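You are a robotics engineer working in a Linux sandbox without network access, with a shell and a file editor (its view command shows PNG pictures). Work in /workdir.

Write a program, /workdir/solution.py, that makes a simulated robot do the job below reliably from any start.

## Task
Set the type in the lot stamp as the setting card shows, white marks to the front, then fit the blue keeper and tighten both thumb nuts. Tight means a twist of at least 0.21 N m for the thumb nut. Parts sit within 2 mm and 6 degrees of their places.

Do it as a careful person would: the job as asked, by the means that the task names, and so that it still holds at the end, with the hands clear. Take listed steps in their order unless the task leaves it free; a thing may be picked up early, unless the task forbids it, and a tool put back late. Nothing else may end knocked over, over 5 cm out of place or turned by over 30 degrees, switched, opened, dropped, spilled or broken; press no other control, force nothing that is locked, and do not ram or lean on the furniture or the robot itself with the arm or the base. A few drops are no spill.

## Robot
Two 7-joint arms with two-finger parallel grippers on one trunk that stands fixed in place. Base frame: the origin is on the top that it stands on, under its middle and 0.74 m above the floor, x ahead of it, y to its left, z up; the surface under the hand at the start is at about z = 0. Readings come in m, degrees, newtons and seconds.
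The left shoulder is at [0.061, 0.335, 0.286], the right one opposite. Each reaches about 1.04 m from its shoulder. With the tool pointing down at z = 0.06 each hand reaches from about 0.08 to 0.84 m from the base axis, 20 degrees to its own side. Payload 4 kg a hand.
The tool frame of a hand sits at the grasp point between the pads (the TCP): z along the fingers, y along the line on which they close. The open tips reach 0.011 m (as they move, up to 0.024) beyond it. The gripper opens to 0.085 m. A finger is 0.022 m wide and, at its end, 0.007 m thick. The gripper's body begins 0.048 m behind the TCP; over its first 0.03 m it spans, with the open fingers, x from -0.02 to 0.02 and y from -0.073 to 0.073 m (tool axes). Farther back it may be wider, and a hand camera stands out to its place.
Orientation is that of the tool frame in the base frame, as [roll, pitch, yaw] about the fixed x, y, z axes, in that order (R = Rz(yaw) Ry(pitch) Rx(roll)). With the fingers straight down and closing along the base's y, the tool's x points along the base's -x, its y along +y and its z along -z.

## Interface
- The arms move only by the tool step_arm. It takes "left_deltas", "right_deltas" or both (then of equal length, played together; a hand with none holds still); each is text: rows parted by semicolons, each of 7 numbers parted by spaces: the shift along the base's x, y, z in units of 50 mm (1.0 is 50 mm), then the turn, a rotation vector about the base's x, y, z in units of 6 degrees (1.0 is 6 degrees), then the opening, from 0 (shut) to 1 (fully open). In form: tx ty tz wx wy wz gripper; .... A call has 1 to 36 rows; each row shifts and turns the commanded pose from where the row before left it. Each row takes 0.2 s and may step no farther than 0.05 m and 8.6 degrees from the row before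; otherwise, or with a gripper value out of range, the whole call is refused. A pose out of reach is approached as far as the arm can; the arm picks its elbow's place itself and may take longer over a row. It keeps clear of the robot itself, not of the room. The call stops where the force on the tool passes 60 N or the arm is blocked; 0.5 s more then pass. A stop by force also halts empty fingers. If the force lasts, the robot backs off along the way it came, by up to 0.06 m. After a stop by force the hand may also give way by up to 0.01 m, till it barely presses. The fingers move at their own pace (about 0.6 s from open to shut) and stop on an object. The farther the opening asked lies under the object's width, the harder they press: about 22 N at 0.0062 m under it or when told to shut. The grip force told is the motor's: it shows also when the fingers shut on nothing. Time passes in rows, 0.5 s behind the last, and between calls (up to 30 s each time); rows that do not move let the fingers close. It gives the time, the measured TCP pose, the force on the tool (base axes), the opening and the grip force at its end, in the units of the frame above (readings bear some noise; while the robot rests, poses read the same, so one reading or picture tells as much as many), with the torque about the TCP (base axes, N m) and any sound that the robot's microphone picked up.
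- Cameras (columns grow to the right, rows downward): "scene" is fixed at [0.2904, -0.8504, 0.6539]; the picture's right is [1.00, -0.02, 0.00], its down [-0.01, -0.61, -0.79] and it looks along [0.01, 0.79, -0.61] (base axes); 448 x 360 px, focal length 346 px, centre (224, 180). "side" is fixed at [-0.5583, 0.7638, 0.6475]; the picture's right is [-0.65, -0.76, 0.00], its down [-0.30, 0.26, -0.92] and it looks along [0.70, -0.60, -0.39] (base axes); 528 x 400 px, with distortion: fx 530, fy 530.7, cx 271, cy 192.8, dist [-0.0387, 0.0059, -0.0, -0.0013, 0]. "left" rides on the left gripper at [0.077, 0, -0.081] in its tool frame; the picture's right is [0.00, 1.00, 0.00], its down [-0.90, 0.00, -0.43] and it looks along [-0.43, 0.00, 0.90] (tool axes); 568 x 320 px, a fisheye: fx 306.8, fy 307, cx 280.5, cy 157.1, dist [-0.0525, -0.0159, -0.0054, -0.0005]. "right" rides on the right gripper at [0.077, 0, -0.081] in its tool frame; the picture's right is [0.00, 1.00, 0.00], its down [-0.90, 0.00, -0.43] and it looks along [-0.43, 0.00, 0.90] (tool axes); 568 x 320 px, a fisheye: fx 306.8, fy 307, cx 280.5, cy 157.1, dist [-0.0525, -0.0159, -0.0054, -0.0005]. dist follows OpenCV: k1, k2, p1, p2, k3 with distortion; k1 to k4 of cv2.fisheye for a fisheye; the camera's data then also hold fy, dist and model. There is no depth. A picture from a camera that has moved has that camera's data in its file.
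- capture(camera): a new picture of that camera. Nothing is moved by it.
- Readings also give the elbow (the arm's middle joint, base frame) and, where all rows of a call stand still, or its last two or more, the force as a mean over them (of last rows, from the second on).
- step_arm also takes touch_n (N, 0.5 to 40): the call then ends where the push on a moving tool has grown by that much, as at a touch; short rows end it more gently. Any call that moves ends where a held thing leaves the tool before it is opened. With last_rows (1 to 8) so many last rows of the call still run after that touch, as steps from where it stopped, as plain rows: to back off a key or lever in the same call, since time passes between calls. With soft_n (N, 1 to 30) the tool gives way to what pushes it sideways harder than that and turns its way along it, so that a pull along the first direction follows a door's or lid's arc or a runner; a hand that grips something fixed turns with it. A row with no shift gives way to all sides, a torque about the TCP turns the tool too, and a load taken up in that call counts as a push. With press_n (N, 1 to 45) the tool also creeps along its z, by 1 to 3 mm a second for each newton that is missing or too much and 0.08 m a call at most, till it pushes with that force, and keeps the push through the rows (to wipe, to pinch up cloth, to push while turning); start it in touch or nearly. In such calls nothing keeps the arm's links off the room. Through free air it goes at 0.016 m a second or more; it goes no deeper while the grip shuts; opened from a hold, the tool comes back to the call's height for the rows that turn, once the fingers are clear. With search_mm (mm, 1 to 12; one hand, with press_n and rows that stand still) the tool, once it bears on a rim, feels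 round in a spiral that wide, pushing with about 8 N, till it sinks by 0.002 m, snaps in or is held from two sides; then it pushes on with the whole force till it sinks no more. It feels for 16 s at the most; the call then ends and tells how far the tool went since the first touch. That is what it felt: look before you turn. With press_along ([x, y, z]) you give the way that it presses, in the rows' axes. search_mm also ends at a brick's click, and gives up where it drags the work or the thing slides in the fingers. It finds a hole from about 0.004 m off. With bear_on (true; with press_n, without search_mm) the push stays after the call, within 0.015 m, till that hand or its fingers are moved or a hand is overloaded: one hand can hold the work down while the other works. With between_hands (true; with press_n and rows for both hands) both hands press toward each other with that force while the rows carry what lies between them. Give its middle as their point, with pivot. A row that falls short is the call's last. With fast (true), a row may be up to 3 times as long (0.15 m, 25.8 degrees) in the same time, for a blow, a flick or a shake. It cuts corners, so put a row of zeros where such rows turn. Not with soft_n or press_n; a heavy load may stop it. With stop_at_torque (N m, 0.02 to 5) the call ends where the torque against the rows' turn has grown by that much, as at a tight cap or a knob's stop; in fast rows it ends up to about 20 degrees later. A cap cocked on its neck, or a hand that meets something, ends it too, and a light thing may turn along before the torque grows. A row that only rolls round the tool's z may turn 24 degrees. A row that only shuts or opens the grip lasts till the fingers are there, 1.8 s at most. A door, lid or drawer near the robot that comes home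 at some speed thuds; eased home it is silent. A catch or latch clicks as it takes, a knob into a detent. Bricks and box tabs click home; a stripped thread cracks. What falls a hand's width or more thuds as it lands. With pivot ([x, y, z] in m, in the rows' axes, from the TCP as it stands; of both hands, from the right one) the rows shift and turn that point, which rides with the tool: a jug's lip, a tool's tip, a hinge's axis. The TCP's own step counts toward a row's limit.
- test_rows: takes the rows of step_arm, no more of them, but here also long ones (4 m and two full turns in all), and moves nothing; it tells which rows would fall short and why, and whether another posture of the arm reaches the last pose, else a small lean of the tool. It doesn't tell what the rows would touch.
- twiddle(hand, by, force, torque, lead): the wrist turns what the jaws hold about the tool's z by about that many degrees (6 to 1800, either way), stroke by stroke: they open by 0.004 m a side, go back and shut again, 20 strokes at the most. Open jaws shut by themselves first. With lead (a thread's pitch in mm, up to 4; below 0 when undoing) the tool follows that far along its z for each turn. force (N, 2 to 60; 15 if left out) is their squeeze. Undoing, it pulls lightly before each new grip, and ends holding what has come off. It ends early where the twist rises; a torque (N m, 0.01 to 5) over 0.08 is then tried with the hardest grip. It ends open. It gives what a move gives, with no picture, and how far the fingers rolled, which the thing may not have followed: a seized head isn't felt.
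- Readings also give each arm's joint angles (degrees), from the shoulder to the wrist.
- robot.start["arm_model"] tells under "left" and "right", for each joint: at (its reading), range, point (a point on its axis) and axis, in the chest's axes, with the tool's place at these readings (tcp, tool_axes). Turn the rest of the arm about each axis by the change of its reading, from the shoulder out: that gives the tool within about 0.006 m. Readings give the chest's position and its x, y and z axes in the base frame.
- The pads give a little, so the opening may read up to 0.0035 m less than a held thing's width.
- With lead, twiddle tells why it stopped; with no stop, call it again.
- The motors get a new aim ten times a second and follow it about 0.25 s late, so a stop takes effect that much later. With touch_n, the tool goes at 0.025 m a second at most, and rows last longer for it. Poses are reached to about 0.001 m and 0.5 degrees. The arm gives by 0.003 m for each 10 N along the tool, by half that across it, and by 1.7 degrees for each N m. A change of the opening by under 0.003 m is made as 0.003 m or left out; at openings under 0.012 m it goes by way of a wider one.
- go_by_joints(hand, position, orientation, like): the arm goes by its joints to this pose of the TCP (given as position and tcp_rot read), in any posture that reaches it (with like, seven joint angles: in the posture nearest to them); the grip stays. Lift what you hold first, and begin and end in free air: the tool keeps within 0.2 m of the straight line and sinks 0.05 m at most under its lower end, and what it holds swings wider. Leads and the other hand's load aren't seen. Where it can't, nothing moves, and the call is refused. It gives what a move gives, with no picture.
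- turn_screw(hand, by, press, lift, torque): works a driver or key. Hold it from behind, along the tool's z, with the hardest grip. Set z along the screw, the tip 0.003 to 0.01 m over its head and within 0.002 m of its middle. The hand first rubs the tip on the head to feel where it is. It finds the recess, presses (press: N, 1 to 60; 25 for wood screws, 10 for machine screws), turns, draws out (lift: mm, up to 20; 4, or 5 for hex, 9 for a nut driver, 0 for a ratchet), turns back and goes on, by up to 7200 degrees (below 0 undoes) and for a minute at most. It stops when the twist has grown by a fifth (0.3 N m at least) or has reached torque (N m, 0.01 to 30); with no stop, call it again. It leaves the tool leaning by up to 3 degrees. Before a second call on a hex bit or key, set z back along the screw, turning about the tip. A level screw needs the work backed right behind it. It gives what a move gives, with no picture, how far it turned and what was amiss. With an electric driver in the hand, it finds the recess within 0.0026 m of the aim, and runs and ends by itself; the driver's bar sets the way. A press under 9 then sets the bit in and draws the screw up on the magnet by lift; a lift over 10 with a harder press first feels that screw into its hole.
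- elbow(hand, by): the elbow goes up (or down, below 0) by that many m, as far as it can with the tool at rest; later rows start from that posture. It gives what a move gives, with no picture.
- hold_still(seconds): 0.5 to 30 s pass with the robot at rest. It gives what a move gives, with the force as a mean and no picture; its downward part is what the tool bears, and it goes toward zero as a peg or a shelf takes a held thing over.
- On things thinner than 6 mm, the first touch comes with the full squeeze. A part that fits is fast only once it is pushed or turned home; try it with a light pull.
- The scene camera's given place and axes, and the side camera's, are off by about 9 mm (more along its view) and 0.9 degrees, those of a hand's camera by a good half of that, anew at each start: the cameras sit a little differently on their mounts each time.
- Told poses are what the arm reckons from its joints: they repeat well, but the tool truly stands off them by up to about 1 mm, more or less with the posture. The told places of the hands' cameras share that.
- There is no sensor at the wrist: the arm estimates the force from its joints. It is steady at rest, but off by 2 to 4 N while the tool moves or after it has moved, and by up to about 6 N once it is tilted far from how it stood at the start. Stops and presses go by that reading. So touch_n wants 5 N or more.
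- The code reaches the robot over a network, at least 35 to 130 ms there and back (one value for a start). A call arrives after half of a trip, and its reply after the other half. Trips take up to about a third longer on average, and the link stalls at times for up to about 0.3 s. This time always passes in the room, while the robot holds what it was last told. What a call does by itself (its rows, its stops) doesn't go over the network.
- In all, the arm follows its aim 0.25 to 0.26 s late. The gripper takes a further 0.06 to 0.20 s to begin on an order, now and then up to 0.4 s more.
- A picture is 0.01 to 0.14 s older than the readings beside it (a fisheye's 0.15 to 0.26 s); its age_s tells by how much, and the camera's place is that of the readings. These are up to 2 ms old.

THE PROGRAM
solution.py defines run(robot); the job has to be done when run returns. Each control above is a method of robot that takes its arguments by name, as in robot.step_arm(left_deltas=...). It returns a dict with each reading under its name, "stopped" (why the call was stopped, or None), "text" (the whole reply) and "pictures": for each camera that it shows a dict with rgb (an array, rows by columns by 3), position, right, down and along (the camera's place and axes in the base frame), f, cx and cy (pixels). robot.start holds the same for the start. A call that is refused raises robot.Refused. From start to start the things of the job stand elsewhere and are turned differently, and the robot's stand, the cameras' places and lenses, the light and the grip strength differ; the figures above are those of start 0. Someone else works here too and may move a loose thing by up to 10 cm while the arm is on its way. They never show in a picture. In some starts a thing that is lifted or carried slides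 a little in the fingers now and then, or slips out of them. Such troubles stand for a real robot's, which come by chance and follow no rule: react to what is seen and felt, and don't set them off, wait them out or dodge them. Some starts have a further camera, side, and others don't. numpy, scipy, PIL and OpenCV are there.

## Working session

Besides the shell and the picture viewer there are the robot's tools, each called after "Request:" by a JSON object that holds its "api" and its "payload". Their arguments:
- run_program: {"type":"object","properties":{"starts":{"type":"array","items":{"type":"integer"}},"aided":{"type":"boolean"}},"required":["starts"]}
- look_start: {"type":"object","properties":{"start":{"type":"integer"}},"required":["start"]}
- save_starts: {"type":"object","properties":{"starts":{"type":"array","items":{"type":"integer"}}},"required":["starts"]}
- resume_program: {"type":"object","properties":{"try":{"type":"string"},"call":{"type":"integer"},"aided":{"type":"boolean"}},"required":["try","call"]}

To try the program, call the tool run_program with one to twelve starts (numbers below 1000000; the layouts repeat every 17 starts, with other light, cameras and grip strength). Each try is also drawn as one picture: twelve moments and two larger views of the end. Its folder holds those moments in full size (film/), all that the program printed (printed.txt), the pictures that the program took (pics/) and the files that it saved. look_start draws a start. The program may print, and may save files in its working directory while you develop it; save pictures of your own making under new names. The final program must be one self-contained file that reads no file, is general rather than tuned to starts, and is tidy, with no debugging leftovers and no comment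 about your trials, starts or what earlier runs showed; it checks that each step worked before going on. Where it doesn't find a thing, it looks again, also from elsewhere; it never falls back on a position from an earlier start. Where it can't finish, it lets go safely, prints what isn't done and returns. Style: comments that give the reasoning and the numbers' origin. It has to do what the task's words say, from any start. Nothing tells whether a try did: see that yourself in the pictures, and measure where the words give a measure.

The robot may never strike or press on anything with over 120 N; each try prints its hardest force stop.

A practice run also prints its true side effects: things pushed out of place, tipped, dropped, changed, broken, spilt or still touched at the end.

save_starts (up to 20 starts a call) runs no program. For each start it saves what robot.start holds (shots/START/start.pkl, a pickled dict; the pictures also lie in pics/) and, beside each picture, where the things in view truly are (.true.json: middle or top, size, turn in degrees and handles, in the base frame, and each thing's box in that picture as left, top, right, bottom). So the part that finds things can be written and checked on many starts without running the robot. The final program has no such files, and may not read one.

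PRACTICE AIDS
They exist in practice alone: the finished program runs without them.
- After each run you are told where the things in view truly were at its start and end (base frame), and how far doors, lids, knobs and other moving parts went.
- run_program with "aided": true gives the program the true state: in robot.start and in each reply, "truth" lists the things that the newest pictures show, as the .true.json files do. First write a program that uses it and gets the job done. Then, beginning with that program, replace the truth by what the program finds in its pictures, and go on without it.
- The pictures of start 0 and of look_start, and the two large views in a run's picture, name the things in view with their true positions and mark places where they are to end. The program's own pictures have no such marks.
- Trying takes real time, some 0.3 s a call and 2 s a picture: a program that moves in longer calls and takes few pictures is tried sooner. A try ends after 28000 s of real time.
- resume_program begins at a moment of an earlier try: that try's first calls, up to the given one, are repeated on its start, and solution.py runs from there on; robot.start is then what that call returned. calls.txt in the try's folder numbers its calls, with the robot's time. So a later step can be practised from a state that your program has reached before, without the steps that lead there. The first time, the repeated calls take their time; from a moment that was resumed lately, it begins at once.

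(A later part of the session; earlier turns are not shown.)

```bash
cd /workdir && cat src/20_vision.py
```

```text
# --------------------------------------------------------------------------
# Pictures and outline fitting
# --------------------------------------------------------------------------

# Colours as log(red / green) + i log(blue / green), less the same for the bench's mat:
# that takes out both the light's strength and the camera's cast. Medians over many pictures.
GREY, WOOD, BRASS, BLUE = 0.18 + 0.14j, 0.39 - 0.09j, 0.38 - 0.52j, -0.15 + 0.32j
COLOURS = {TYPE: GREY, SPACER: BRASS, NUT: BRASS, KEEPER: BLUE}


def camera_pose(picture):
    axes = np.column_stack([picture["right"], picture["down"], picture["along"]])
    left, _, right = np.linalg.svd(axes)
    return pose(picture["position"], left @ right)


class View:
    """One picture of a hand camera, with the state of that hand."""

    def __init__(self, picture, arm, opening):
        self.rgb = np.asarray(picture["rgb"], np.float32)
        self.arm, self.opening = arm, opening
        self.told = camera_pose(picture)
        self.tool = self.told @ inverse(arm.mount)
        self.focal = np.array([picture["f"], picture.get("fy", picture["f"])])
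        self.centre = np.array([picture["cx"], picture["cy"]])
        self.warp = np.r_[np.asarray(picture["dist"])[3::-1], 1.0]
        self.clear = self.clear_pixels()
        red, green, blue = cv2.split(np.log(cv2.GaussianBlur(self.rgb, (0, 0), 0.8) + 4))
        tint = red - green + 1j * (blue - green)
        # The mat is the bright one of the green things; the wall behind it is a dark green.
        mat = (tint.real < -0.12) & (tint.imag < -0.02) & (self.clear > 0)
        mat = mat & (green > np.percentile(green[mat], 80) - 0.5) if mat.any() else self.clear > 0
        self.tint = tint - np.median(tint.real[mat]) - 1j * np.median(tint.imag[mat])
        self.light = green - np.median(green[mat])

    @property
    def camera(self):
        return self.told @ self.arm.mount_error

    @property
    def eye(self):
        return self.camera[:3, 3]

    def project(self, points, camera=None):
        """Pixels of points in the base frame, by OpenCV's fisheye model."""
        local = carry(inverse(self.camera if camera is None else camera), points)
        radius = np.hypot(local[..., 0], local[..., 1]) + 1e-12
        # Beyond 80 degrees the model's polynomial would fold back into the picture.
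        angle = np.minimum(np.arctan2(radius, local[..., 2]), 1.4)
        scale = angle * np.polyval(self.warp, angle ** 2) / radius
        return self.centre + self.focal * local[..., :2] * scale[..., None]

    def clear_pixels(self):
        """1 where the picture shows the room: not the fingers, the rim or the dark corners."""
        rows, columns = self.rgb.shape[:2]
        mask = np.zeros((rows, columns), np.float32)
        cv2.circle(mask, (round(self.centre[0]), round(self.centre[1])), 290, 1, -1)
        mask[:3], mask[-3:], mask[:, :3], mask[:, -3:] = 0, 0, 0, 0
        grow = self.arm.mount_doubt
        for low, high in finger_boxes(self.opening):
            corners = Shape([(np.array(low) - grow, np.array(high) + grow)]).corners
            pixels = self.project(carry(self.tool, corners)).round().astype(np.int32)
            cv2.fillConvexPoly(mask, cv2.convexHull(pixels), 0)
        return mask

    def shows(self, colour):
        """For each pixel, from -1 if it is not of that colour to 1 if it is; 0 if hidden."""
        ratio = self.tint / colour
        # Brass and wood lie 40 degrees of hue apart; paper, steel and type all count as grey.
        share = np.clip(1.2 * ratio.real, 0, 1) * (
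            np.abs(np.angle(ratio)) < np.radians(30 if colour == GREY else 20))
        if colour == BRASS:
            # A highlight clips its red and green, but leaves it less blue than anything white.
            share[(self.rgb[..., 1] > 210) & (self.tint.real > 0.1) & (self.tint.imag < -0.05)] = 1
        return ((2 * share - 1) * self.clear).astype(np.float32)

    def sees(self, points, others=()):
        """Which points are in the clear part of the picture and behind none of the others."""
        seen = sample(self.clear, self.project(points), cv2.INTER_NEAREST) > 0
        for other in others:
            seen &= ~other.hides(self.eye, points, 0.0008)
        return seen

    def paint(self, points, image=None):
        return sample(self.rgb if image is None else image, self.project(points))


def sample(image, pixels, method=cv2.INTER_LINEAR):
    """An image's values at an array of (column, row) pixels; 0 outside it."""
    pixels = np.asarray(pixels, np.float32)
    count = pixels.size // 2
    # OpenCV takes a map of at most 32767 rows and columns.
    table = np.zeros((count // 1024 + 1, 1024, 2), np.float32)
    table.reshape(-1, 2)[:count] = pixels.reshape(-1, 2)
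    values = cv2.remap(image, table, None, method)
    values = values.reshape(-1, *image.shape[2:])[:count]
    return values.reshape(*pixels.shape[:-1], *image.shape[2:])


class Edges:
    """The edges of a thing as found in one view, within reach pixels of where they should be."""

    def __init__(self, view, shape, frame, reach, others=()):
        points = carry(frame, shape.points)
        seen = view.sees(points, others)
        seen &= ~Thing(shape, frame).hides(view.eye, points, -0.0001)
        points, tangents = points[seen], shape.tangents[seen] @ frame[:3, :3].T
        pixels = view.project(points)
        along = view.project(points + 1e-4 * tangents) - pixels
        along /= norm(along, axis=1, keepdims=True) + 1e-12
        normal = np.column_stack([-along[:, 1], along[:, 0]])

        # The colour profile across each edge, averaged over 4 px along it against the grain.
        steps = np.arange(-reach - 1, reach + 1.01, 0.25)
        across = pixels[:, None] + steps[None, :, None] * normal[:, None]
        profile = np.mean([sample(view.rgb, across + k * along[:, None], cv2.INTER_CUBIC)
                           for k in (-1.5, -0.5, 0.5, 1.5)], 0)
        slope, steps = norm(profile[:, 4:] - profile[:, :-4], axis=2), steps[2:-2]
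        peaks = np.zeros_like(slope)
        peaks[:, 1:-1] = (slope[:, 1:-1] >= slope[:, :-2]) & (slope[:, 1:-1] > slope[:, 2:])
        # The strongest step wins, with a leaning to the nearer ones.
        merit = slope * peaks * np.exp(-0.5 * (steps / (0.8 * reach)) ** 2)
        index, best = np.arange(len(points)), np.clip(merit.argmax(1), 1, len(steps) - 2)
        before, top, after = (slope[index, best + k] for k in (-1, 0, 1))
        vertex = np.clip(0.5 * (before - after) / (before - 2 * top + after - 1e-9), -1, 1)
        offset = steps[best] + 0.25 * vertex
        found = (top > 7) & (peaks[index, best] > 0)    # grain makes steps of up to 7 levels

        self.view, self.expected = view, len(points)
        self.points, self.normal = shape.points[seen][found], normal[found]
        self.pixels = pixels[found] + offset[found, None] * self.normal

    def errors(self, frame, camera=None):
        pixels = self.view.project(carry(frame, self.points), camera)
        return ((pixels - self.pixels) * self.normal).sum(1)


def adjust(errors, values, spread, scale):
    """Robust least squares. spread is each value's prior deviation from 0 (0 keeps it fixed);
    errors much above scale pixels count as wrong matches."""
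    values, spread = np.array(values, float), np.asarray(spread, float)
    free = np.flatnonzero(spread > 0)
    for _ in range(4):
        base = errors(values)
        slopes = np.column_stack([(errors(values + 1e-6 * np.eye(len(values))[k]) - base) / 1e-6
                                  for k in free])
        weighted = slopes.T / (1 + (base / scale) ** 2)
        prior = 1 / spread[free] ** 2
        values[free] -= np.linalg.solve(weighted @ slopes + np.diag(prior),
                                        weighted @ base + prior * values[free])
    return values


def loose(x=0.0, y=0.0, z=0.0, roll=0.0, pitch=0.0, yaw=0.0):
    """How far a pose may be off, along and about three axes (metres, degrees)."""
    return np.r_[x, y, z, np.radians([roll, pitch, yaw])]


def support_of(errors, found):
    """The share of the visible edge points that lie within a pixel of an edge in the pictures."""
    return (np.abs(errors) < 1).sum() / max(sum(edges.expected for edges in found), 20)


def fit(shape, frame, views, spread, reaches=(4, 2.5, 1.5, 1.5), others=(), pivot=None):
    """Move a shape onto its edges in the views, about a pivot (a pose; its own frame if left
    out). Gives the new frame and its support."""
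    pivot = frame if pivot is None else pivot
    local, change = inverse(pivot) @ frame, np.zeros(6)
    for reach in reaches:
        found = [Edges(view, shape, pivot @ nudge(change) @ local, reach, others)
                 for view in views]

        def errors(values):
            moved = pivot @ nudge(values) @ local
            return np.concatenate([edges.errors(moved) for edges in found])

        change = adjust(errors, change, spread, reach / 4)
    return pivot @ nudge(change) @ local, support_of(errors(change), found)


def calibrate(arm, chase, views):
    """Find how the arm's camera truly sits on its mount, together with the chase's pose,
    from views of the chase from several sides. Gives that pose and the fit's support."""
    # The mount is told to about 5 mm and half a degree; twice that leaves it free.
    spread = np.r_[loose(0.010, 0.010, 0.015, 1, 1, 1), loose(0.02, 0.02, 0.0002, 0, 0, 5)]
    stages = [(CHASE_OUTLINE, 10), (CHASE_OUTLINE, 5), (CHASE, 3), (CHASE, 2), (CHASE, 1.5)]

    def errors(values):
        return np.concatenate([edges.errors(chase @ nudge(values[6:]),
                                            edges.view.told @ nudge(values)) for edges in found])

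    # From over half a pocket off the fit settles on the wrong pockets, so it gets nine starts.
    results = []
    for offset in itertools.product((0, -0.008, 0.008), (0, -0.008, 0.008), [0]):
        drift = np.mean([view.told[:3, :3] @ offset for view in views], 0) @ chase[:3, :3]
        values = np.r_[offset, 0, 0, 0, drift[:2], 0, 0, 0, 0]
        for shape, reach in stages:
            arm.mount_error = nudge(values)
            found = [Edges(view, shape, chase @ nudge(values[6:]), reach) for view in views]
            values = adjust(errors, values, spread, reach / 4)
        results.append((support_of(errors(values), found), values))
    support, values = max(results, key=lambda result: result[0])
    arm.mount_error = nudge(values)
    return chase @ nudge(values[6:]), support


def find_bars(views, colour, size, level, yaws=range(0, 180, 3), open_back=False):
    """Flat rectangles of a colour and size (length, width) at a level, the clearest first,
    as (contrast, frame); contrast is 1 for a whole one with other colours all round it.
    With open_back the colour may go on behind the rectangle."""
    cell, rim = 0.004, 0.016
    (length, width), origin = size, np.array([-0.2, -0.9])
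    grid = origin + cell * np.stack(np.meshgrid(np.arange(300), np.arange(450)), -1)
    points = np.dstack([grid, np.full(grid.shape[:2], level)])
    total, weight = 0, 0.1
    for view in views:
        # Steep, near views are sharper, and less is hidden in them.
        trust = norm(points - view.eye, axis=2) ** -4
        total = total + trust * view.paint(points, view.shows(colour))
        weight = weight + trust * view.paint(points, view.clear)
    plan = (total / weight).astype(np.float32)

    steps = cell * np.arange(-round(length / cell / 2) - 8, round(length / cell / 2) + 9)
    offsets = steps[None] + 1j * steps[:, None]
    contrasts = []
    for yaw in yaws:
        local = offsets * np.exp(-1j * np.radians(yaw))
        outside = np.maximum(np.abs(local.real) - length / 2, np.abs(local.imag) - width / 2)
        inside = np.clip(0.5 - outside / cell, 0, 1)
        ring = (outside > cell) & (outside < rim + cell) & ((local.imag < 0) | (not open_back))
        contrasts.append(cv2.filter2D(plan, -1, inside / inside.sum() - ring / ring.sum()) / 2)
    best, angle = np.max(contrasts, 0), np.argmax(contrasts, 0)
    bars = []
    while best.max() > 0.3 and len(bars) < 6:
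        peak = np.unravel_index(best.argmax(), best.shape)
        bars.append((best[peak], flat(*grid[peak], yaws[angle[peak]])))
        local = np.abs(carry(inverse(bars[-1][1]), points))
        best[(local[..., 0] < 0.8 * length) & (local[..., 1] < width)] = 0
    return bars


def ramp(values, zero, one):
    return np.clip((values - zero) / (one - zero), 0, 1)


def silhouette(view, thing):
    """1 where a view shows a thing. The fisheye bends its edges, so they are taken in bits."""
    mask = np.zeros_like(view.light)
    for hull in thing.shape.hulls:
        points = carry(thing.frame, np.linspace(hull[:, None], hull[None], 5).reshape(-1, 3))
        cv2.fillConvexPoly(mask, cv2.convexHull(view.project(points).round().astype(np.int32)), 1)
    return mask


def appearance(view, shape, known):
    """For each pixel, from -1 to 1, how much it looks like a part of this shape; 0 where that
    cannot be told, as on the known things of that colour."""
    image = view.shows(COLOURS[shape])
    if shape is TYPE:
        # Red over blue is 0.5 for wood, and green is 0.17 weaker in grey than in the mat.
        grey = (ramp(np.abs(view.tint.real - view.tint.imag), 0.35, 0.2)
                * ramp(view.tint.real + view.tint.imag, 0.1, 0.24))
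        # Type is darker than paper, once its white signs are taken out. The chase's steel is
        # bright or dull with the way it is seen, so on that it is the contrast that counts.
        light = cv2.morphologyEx(view.light, cv2.MORPH_OPEN,
                                 cv2.getStructuringElement(cv2.MORPH_ELLIPSE, (9, 9)))
        span = np.ones((int(0.035 * view.focal[0] / view.eye[2]),) * 2)
        for chase in (thing for thing in known if thing.shape is CHASE):
            steel = cv2.morphologyEx(light, cv2.MORPH_CLOSE, span)
            light -= silhouette(view, chase) * (steel - 0.4)
        # Its flanks are near black, and take their hue from what is beside them.
        share = np.maximum(grey * ramp(light, 0.2, -0.4), ramp(view.light, -1.0, -1.5))
        image = ((2 * share - 1) * view.clear).astype(np.float32)
    for thing in known:
        if COLOURS.get(thing.shape) == COLOURS[shape]:
            image[(cv2.dilate(silhouette(view, thing), np.ones((3, 3))) > 0) & (image > 0)] = 0
    return image


def short_things(view, image):
    """An image without what is over 70 mm long, like the bench's edge: no small part is."""
    half = int(0.035 * view.focal[0] / view.eye[2])
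    long = np.zeros_like(image)
    for angle in np.radians(range(0, 180, 12)):
        end = np.round(half * np.array([np.cos(angle), np.sin(angle)])).astype(int)
        stick = cv2.line(np.zeros((2 * half + 1,) * 2, np.uint8), half - end, half + end, 1)
        long = np.maximum(long, cv2.dilate(cv2.erode(image, stick), stick[::-1, ::-1]))
< truncated lines 291-296 >
....4
    for view, image in zip(views, images):
        scale = view.focal[0] / view.eye[2]
        fine, coarse = (cv2.GaussianBlur(image, (0, 0), size * scale) for size in (0.005, 0.014))
        trust = view.sees(points, others) * (view.eye[2] / norm(points - view.eye, axis=1)) ** 2
        total, count = total + trust * view.paint(points, fine - coarse), count + trust
    return total / count


def lattice(middle, reach, step, levels):
    steps = np.arange(-reach, reach + step / 2, step)
    return np.stack(np.meshgrid(middle[0] + steps, middle[1] + steps, levels), -1).reshape(-1, 3)


def match(shape, frames, moves, views, images):
    """For the shape at each of the frames (which share their middle) shifted by each of the
    moves, by how much the images are stronger within its silhouette than just outside, times the
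    root of its area in metres: one that is too large then does as badly as one too small."""
    covers = np.zeros((len(frames), len(moves)))
    middle = carry(frames[0], shape.middle)
    for view, image in zip(views, images):
        scale = view.focal[0] / norm(middle - view.eye)
        centre, places = view.project(middle), view.project(middle + moves)
        half = int(1.3 * scale * shape.radius) + 7
        margin = int(np.abs(places - centre).max()) + 2
        window = cv2.getRectSubPix(image, (2 * (half + margin) + 1,) * 2, tuple(centre))
        for frame, cover in zip(frames, covers):
            stencil = np.zeros((2 * half + 1,) * 2, np.float32)
            for hull in shape.hulls:
                pixels = (view.project(carry(frame, hull)) - centre + half) * 16
                cv2.fillConvexPoly(stencil, cv2.convexHull(pixels.astype(np.int32)), 1, shift=4)
            ring = cv2.dilate(stencil, np.ones((9, 9))) - stencil
            stencil = (stencil / stencil.sum() - ring / ring.sum()) * np.sqrt(stencil.sum())
            overlap = cv2.matchTemplate(window, stencil, cv2.TM_CCORR)
            cover += sample(overlap, places - centre + margin) / scale / len(views)
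    return covers


def stances(shape):
    """The turns in which a part may come to rest, in groups: one for each side that it can lie
    flat on, and a last one in which it needs a prop."""
    if shape is KEEPER:
        # One end on a stud tilts it by 14 degrees; its heading is roughly known.
        return [[turn(Z, yaw) @ turn(Y, pitch) @ turn(X, roll) for yaw in (-4, -2, 0, 2, 4)
                 for pitch in pitches for roll in rolls]
                for pitches, rolls in (([0], [0]), (range(-16, 17, 4), range(-60, 61, 15)))]

    def all_round(tilt, roll, count):
        return [turn(Z, yaw) @ turn(X, tilt) @ turn(Z, roll)
                for yaw in np.linspace(0, 360, count, False)]

    if shape is NUT:
        return [all_round(0, 0, 1), all_round(90, 0, 24), all_round(180, 0, 1),
                [stance for tilt in range(18, 180, 18) for stance in all_round(tilt, 0, 12)]]
    return [*(all_round(*side, 24) for side in ((0, 0), (90, 0), (90, 90), (180, 0))),
            [stance for tilt in range(18, 180, 18) for roll in range(0, 180, 30)
             for stance in all_round(tilt, roll, round(22 * np.sin(np.radians(tilt))))]]


def is_sunk(part, known):
    """Whether a part would be inside another thing. Chase and holders are open down the middle."""
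    for thing in known:
        local = carry(inverse(thing.frame) @ part.frame, part.shape.core)
        solid = (np.abs(local[:, 1]) > SHANK[1] / 2) | (thing.shape not in (CHASE, HOLDER))
        if (solid & (thing.shape.distance(local) < 0)).any():
            return True
    return False


def candidates(shape, place, views, images, known):
    """The poses near a place in which the shape's silhouette fits best, and for each whether it
    needs a prop: many of those that do, and a few for each side and each level top."""
    reach, groups = 0.03 if shape is KEEPER else 0.012, stances(shape)
    for group in groups:
        propped = group is groups[-1]
        frames = [place @ stance @ shift(*-shape.middle) for stance in group]
        moves = lattice((0, 0), reach, reach / 10, np.linspace(-reach, reach, 11) if propped else 0)
        # The place's height is its least sure part, so the bench is tried in any case.
        rises = LEVELS - shape.span(frames[0])[0]
        for rise in [0] if propped else rises[(np.abs(rises) < 2 * reach) | (LEVELS == 0)]:
            raised = shift(z=rise) @ frames
            covers = match(shape, raised, moves, views, images)
            parts = (Thing(shape, pose(moves[covers[index].argmax()]) @ raised[index])
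                     for index in np.argsort(-covers.max(1)))
            for part in itertools.islice((part for part in parts if not is_sunk(part, known)),
                                         16 if propped else 3):
                yield part, propped


def recognise(shapes, place, views, known):
    """The part near a place (a pose) that best explains the views; how clearly it stands out
    in them (0 to 1); and the support of its outline."""
    images = [appearance(view, shapes[0], known) for view in views]
    if KEEPER not in shapes:
        points = lattice(place[:2, 3], 0.024, 0.003, np.arange(0.006, 0.085, 0.003))
        patches = blobs(views, [np.maximum(image, 0) for image in images], points, ())
        place = pose(points[patches.argmax()])
    results = []
    for shape in shapes:
        for part, propped in candidates(shape, place, views, images, known):
            spread = loose(0.004, 0.004, 0.003 * propped, 10 * propped, 10 * propped, 10)
            part.frame, joint = fit(shape, part.frame, views, spread, others=known,
                                    pivot=pose(part.middle))
            # Heights seem off by up to 3 mm. What is that near to flat on the bench is flat,
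            # and what would reach much deeper into it is something else.
            tilt = shape.radius * norm(np.sort(np.abs(part.frame[2, :3]))[:2])
            bottom = shape.span(part.frame)[0]
            lying = tilt < 0.0025 and bottom < 0.002
            if propped and lying or bottom < -0.006:
                continue
            # Views disagree by up to 2 px, which a false tilt can make up for. So half the
            # support is for the outline alone, shifted to suit each view.
            single = np.mean([fit(shape, part.frame, [view], loose(0.001, 0.001), (2, 1.5), known,
                                  pose(part.middle))[1] for view in views])
            # The small parts show about as much as a square of 25 mm.
            cover = match(shape, [part.frame], np.zeros((1, 3)), views, images)[0, 0] / 0.05
            # A propped pose has more freedom to fit by chance, so it must do clearly better,
            # and all the more one that has nothing to rest on.
            outline = carry(part.frame, shape.points)
            borne = lying or any(thing.distance(outline).min() < 0.008 for thing in known)
            results.append((part, cover, (joint + single) / 2, 0.12 * propped + 0.3 * (not borne)))
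    most = max([0.1] + [result[1] for result in results])
    return max(results, key=lambda r: 2 * r[1] / most + r[2] - r[3], default=(None, 0, 0))[:3]


PRINT_STEP = 0.00025    # what a pixel measures in a straightened picture of a face
LEGIBLE = 4.5           # pixels over a sign's height; with fewer its strokes run together
# Where a piece of type bears its white mark and its mirrored face; z points out of each.
MARK, FACE = shift(0, -SHANK[1] / 2, 0.019) @ turn(X, 90), shift(z=TYPE_HEIGHT + 0.001)


def straighten(view, face, width, height, step=PRINT_STEP, image=None):
    """A flat face (a frame, z out of it) as seen from straight in front."""
    across, up = (step * (np.arange(n) - (n - 1) / 2) for n in (round(width / step),
                                                                round(height / step)))
    grid = np.stack(np.meshgrid(across, -up, [0]), -1)[:, :, 0]
    return view.paint(carry(face, grid), image)


def card_glyph(view, cell):
    """The white sign in one of the card's cells, cut to its bounds; None for a spacer's cell."""
    size = (CELL_SIZE[0] - 0.004, CELL_SIZE[1] - 0.008, 0.0004)
    if straighten(view, cell, *size, view.shows(BRASS)).mean() > 0:
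        return None
    grey = straighten(view, cell, *size).mean(2)
    dark, bright = np.percentile(grey, (20, 98))
    grey = np.clip((grey - dark) / (bright - dark + 1e-6), 0, 1).astype(np.float32)
    count, _, stats, _ = cv2.connectedComponentsWithStats((grey > 0.5).astype(np.uint8))
    if count < 2:
        raise Trouble("a cell of the card is blank")
    x, y, width, height, _ = stats[1 + stats[1:, 4].argmax()]
    return grey[y:y + height, x:x + width]


def faces(view, face, others=()):
    """How squarely a view shows a face of 10 mm; 0 if that is edge on, turned away or hidden."""
    ray = view.eye - face[:3, 3]
    square = ray @ face[:3, 2] / norm(ray)
    rim = carry(face, lattice((0, 0), 0.005, 0.005, [0.001]))
    return square if square > 0.27 and view.sees(rim, others).all() else 0


def resolution(view, face):
    """Over how many pixels a view spreads a sign of 10 mm on a face, the way that it is worst."""
    return 0.01 * view.focal[0] * faces(view, face) / norm(view.eye - face[:3, 3])


def print_match(view, face, sign, height):
    """How well a face shows a sign of that height, -1 to 1. Fonts differ in width, and a
    slanting view smears the sign and may show it 4 mm off its place."""
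    patch, scores = straighten(view, face, 0.018, 0.020).mean(2).astype(np.float32), []
    ray, rows = carry(inverse(face), view.eye), round(height / PRINT_STEP)
    smear = 2 / np.sqrt(1 - (ray[:2] / norm(ray)) ** 2)
    for stretch in (0.8, 0.9, 1.0, 1.1):
        # The template is 12 by 9.5 mm, so that it keeps off the piece's bright surroundings.
        columns = min(round(stretch * rows * sign.shape[1] / sign.shape[0]), 38)
        template = np.zeros((48, 38), np.float32)
        top, left = (48 - rows) // 2, (38 - columns) // 2
        template[top:top + rows, left:left + columns] = cv2.resize(sign, (columns, rows))
        template = cv2.GaussianBlur(template, (0, 0), smear[0], sigmaY=smear[1],
                                    borderType=cv2.BORDER_CONSTANT)
        scores.append(cv2.matchTemplate(patch, template, cv2.TM_CCOEFF_NORMED).max())
    return max(scores)


def resemblance(glyph, frame, views, unseen=None):
    """How well a piece of type at frame shows a sign, -1 to 1. Its mirrored face is seen
    better, but the mark is in the card's own font, so the two count alike. One that no view
    shows counts as unseen, if that is given."""
    means = []
    for face, sign, height in (frame @ MARK, glyph, 0.0098), (frame @ FACE, glyph[:, ::-1], 0.0117):
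        seen = [view for view in views if resolution(view, face) > LEGIBLE]
        weights = [resolution(view, face) ** 2 for view in seen]
        if seen:
            means.append(np.average([print_match(view, face, sign, height) for view in seen],
                                    weights=weights))
        elif unseen is not None:
            means.append(unseen)
    return np.mean(means or 0)


def marking(frame, views, others):
    """Above 0 if a piece of type has its white mark where frame says, below 0 if on the other
    side, 0 if neither side shows. The face cannot tell: some signs look alike both ways."""
    evidence = 0
    for view, way in itertools.product(views, (1, -1)):
        side = frame @ turn(Z, 90 - 90 * way) @ MARK
        mark, ground = (straighten(view, side, *size, image=view.light)
                        for size in ((0.009, 0.010), (0.013, 0.013)))
        # In log brightness a mark stands out by 0.6 to 1.8, the grain of a back by about 0.25.
        contrast = np.percentile(mark, 95) - np.percentile(ground, 10)
        evidence += way * faces(view, side, others) * np.clip(contrast - 0.55, -0.25, 0.25)
    return evidence


def face_of(view, frame, length=0.012, width=0.013):
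    return straighten(view, frame @ FACE, length, width, image=view.light)


def follow_face(face, frame, view):
    """Where a piece of type is that should be at frame, by an earlier picture of its face;
    and how well that matches, up to 1."""
    for _ in range(2):
        scores = cv2.matchTemplate(face_of(view, frame, 0.032, 0.017), face, cv2.TM_CCOEFF_NORMED)
        row, column = np.unravel_index(scores.argmax(), scores.shape) - np.add(scores.shape, -1) / 2
        move = frame[:3, :3] @ (column, -row, 0) * PRINT_STEP
        # In a slanting view a slide downward looks like a shift towards the camera. Parts slide
        # the way their weight pulls, so a marked shift that way is taken for a slide.
        ray = (frame @ FACE)[:3, 3] + move - view.eye
        along = ray * -(move[:2] @ ray[:2]) / (ray[:2] @ ray[:2])
        frame = pose(move + along * (along[2] < -0.0009)) @ frame
    return frame, scores.max()


def find_stud(view, frame):
    """How far a stud is from where a frame under it says; None if that is over 7 mm.
    Its whole outline against the blue keeper counts, since its top may look like its side."""
    moves = lattice((0, 0), 0.007, 0.00025, [0])
    # The nut in the fingers comes right up to the stud in the picture, and must not count.
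    brass = cv2.dilate(view.shows(BRASS), np.ones((3, 3))) > 0
    steel = np.clip(1 - (view.tint / BLUE).real, 0, 1) * ~brass
    cover = match(STUD_END, [frame], moves, [view], [steel.astype(np.float32)])[0]
    # It shows as much as a square of 4 to 6 mm would, the keeper's edges under 3 mm.
    return moves[cover.argmax()] if cover.max() > 0.0033 else None


def darkness(frame, views, others):
    """How dark the flanks of a piece of type at frame are: 1 for black, 0 for the mat's
    brightness. In a picture they have under a third of that, an empty pocket over half."""
    flank = [(SHANK[0] / 2 + 0.0002, y, z) for y in (-0.005, 0, 0.005)
             for z in np.arange(0.003, 0.036, 0.004)]
    light = [np.zeros(0)]
    for view, way in itertools.product(views, (0, 180)):
        side = frame @ turn(Z, way)
        ray = view.eye - side[:3, 3]
        if ray @ side[:3, 0] > 0.25 * norm(ray):
            points = carry(side, flank)
            light.append(view.paint(points, view.light)[view.sees(points, others)])
    light = np.concatenate(light)
    return 1 - np.exp(np.median(light)) if len(light) > 5 else 1


def likeness(part, frame, views, others=()):
    """How clearly the views show the part at frame, up to 1: standing type by its sign, the
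    rest by colour."""
    if part.shape is TYPE and lean(frame) < 25 and not part.tumbled:
        return min(resemblance(part.glyph, frame, views), darkness(frame, views, others))
    points = carry(frame, part.shape.core)
    shares = np.concatenate([
        view.paint(points, appearance(view, part.shape, ()))[view.sees(points, others)]
        for view in views])
    return np.maximum(shares, 0).sum() / max(len(shares), 1)
```

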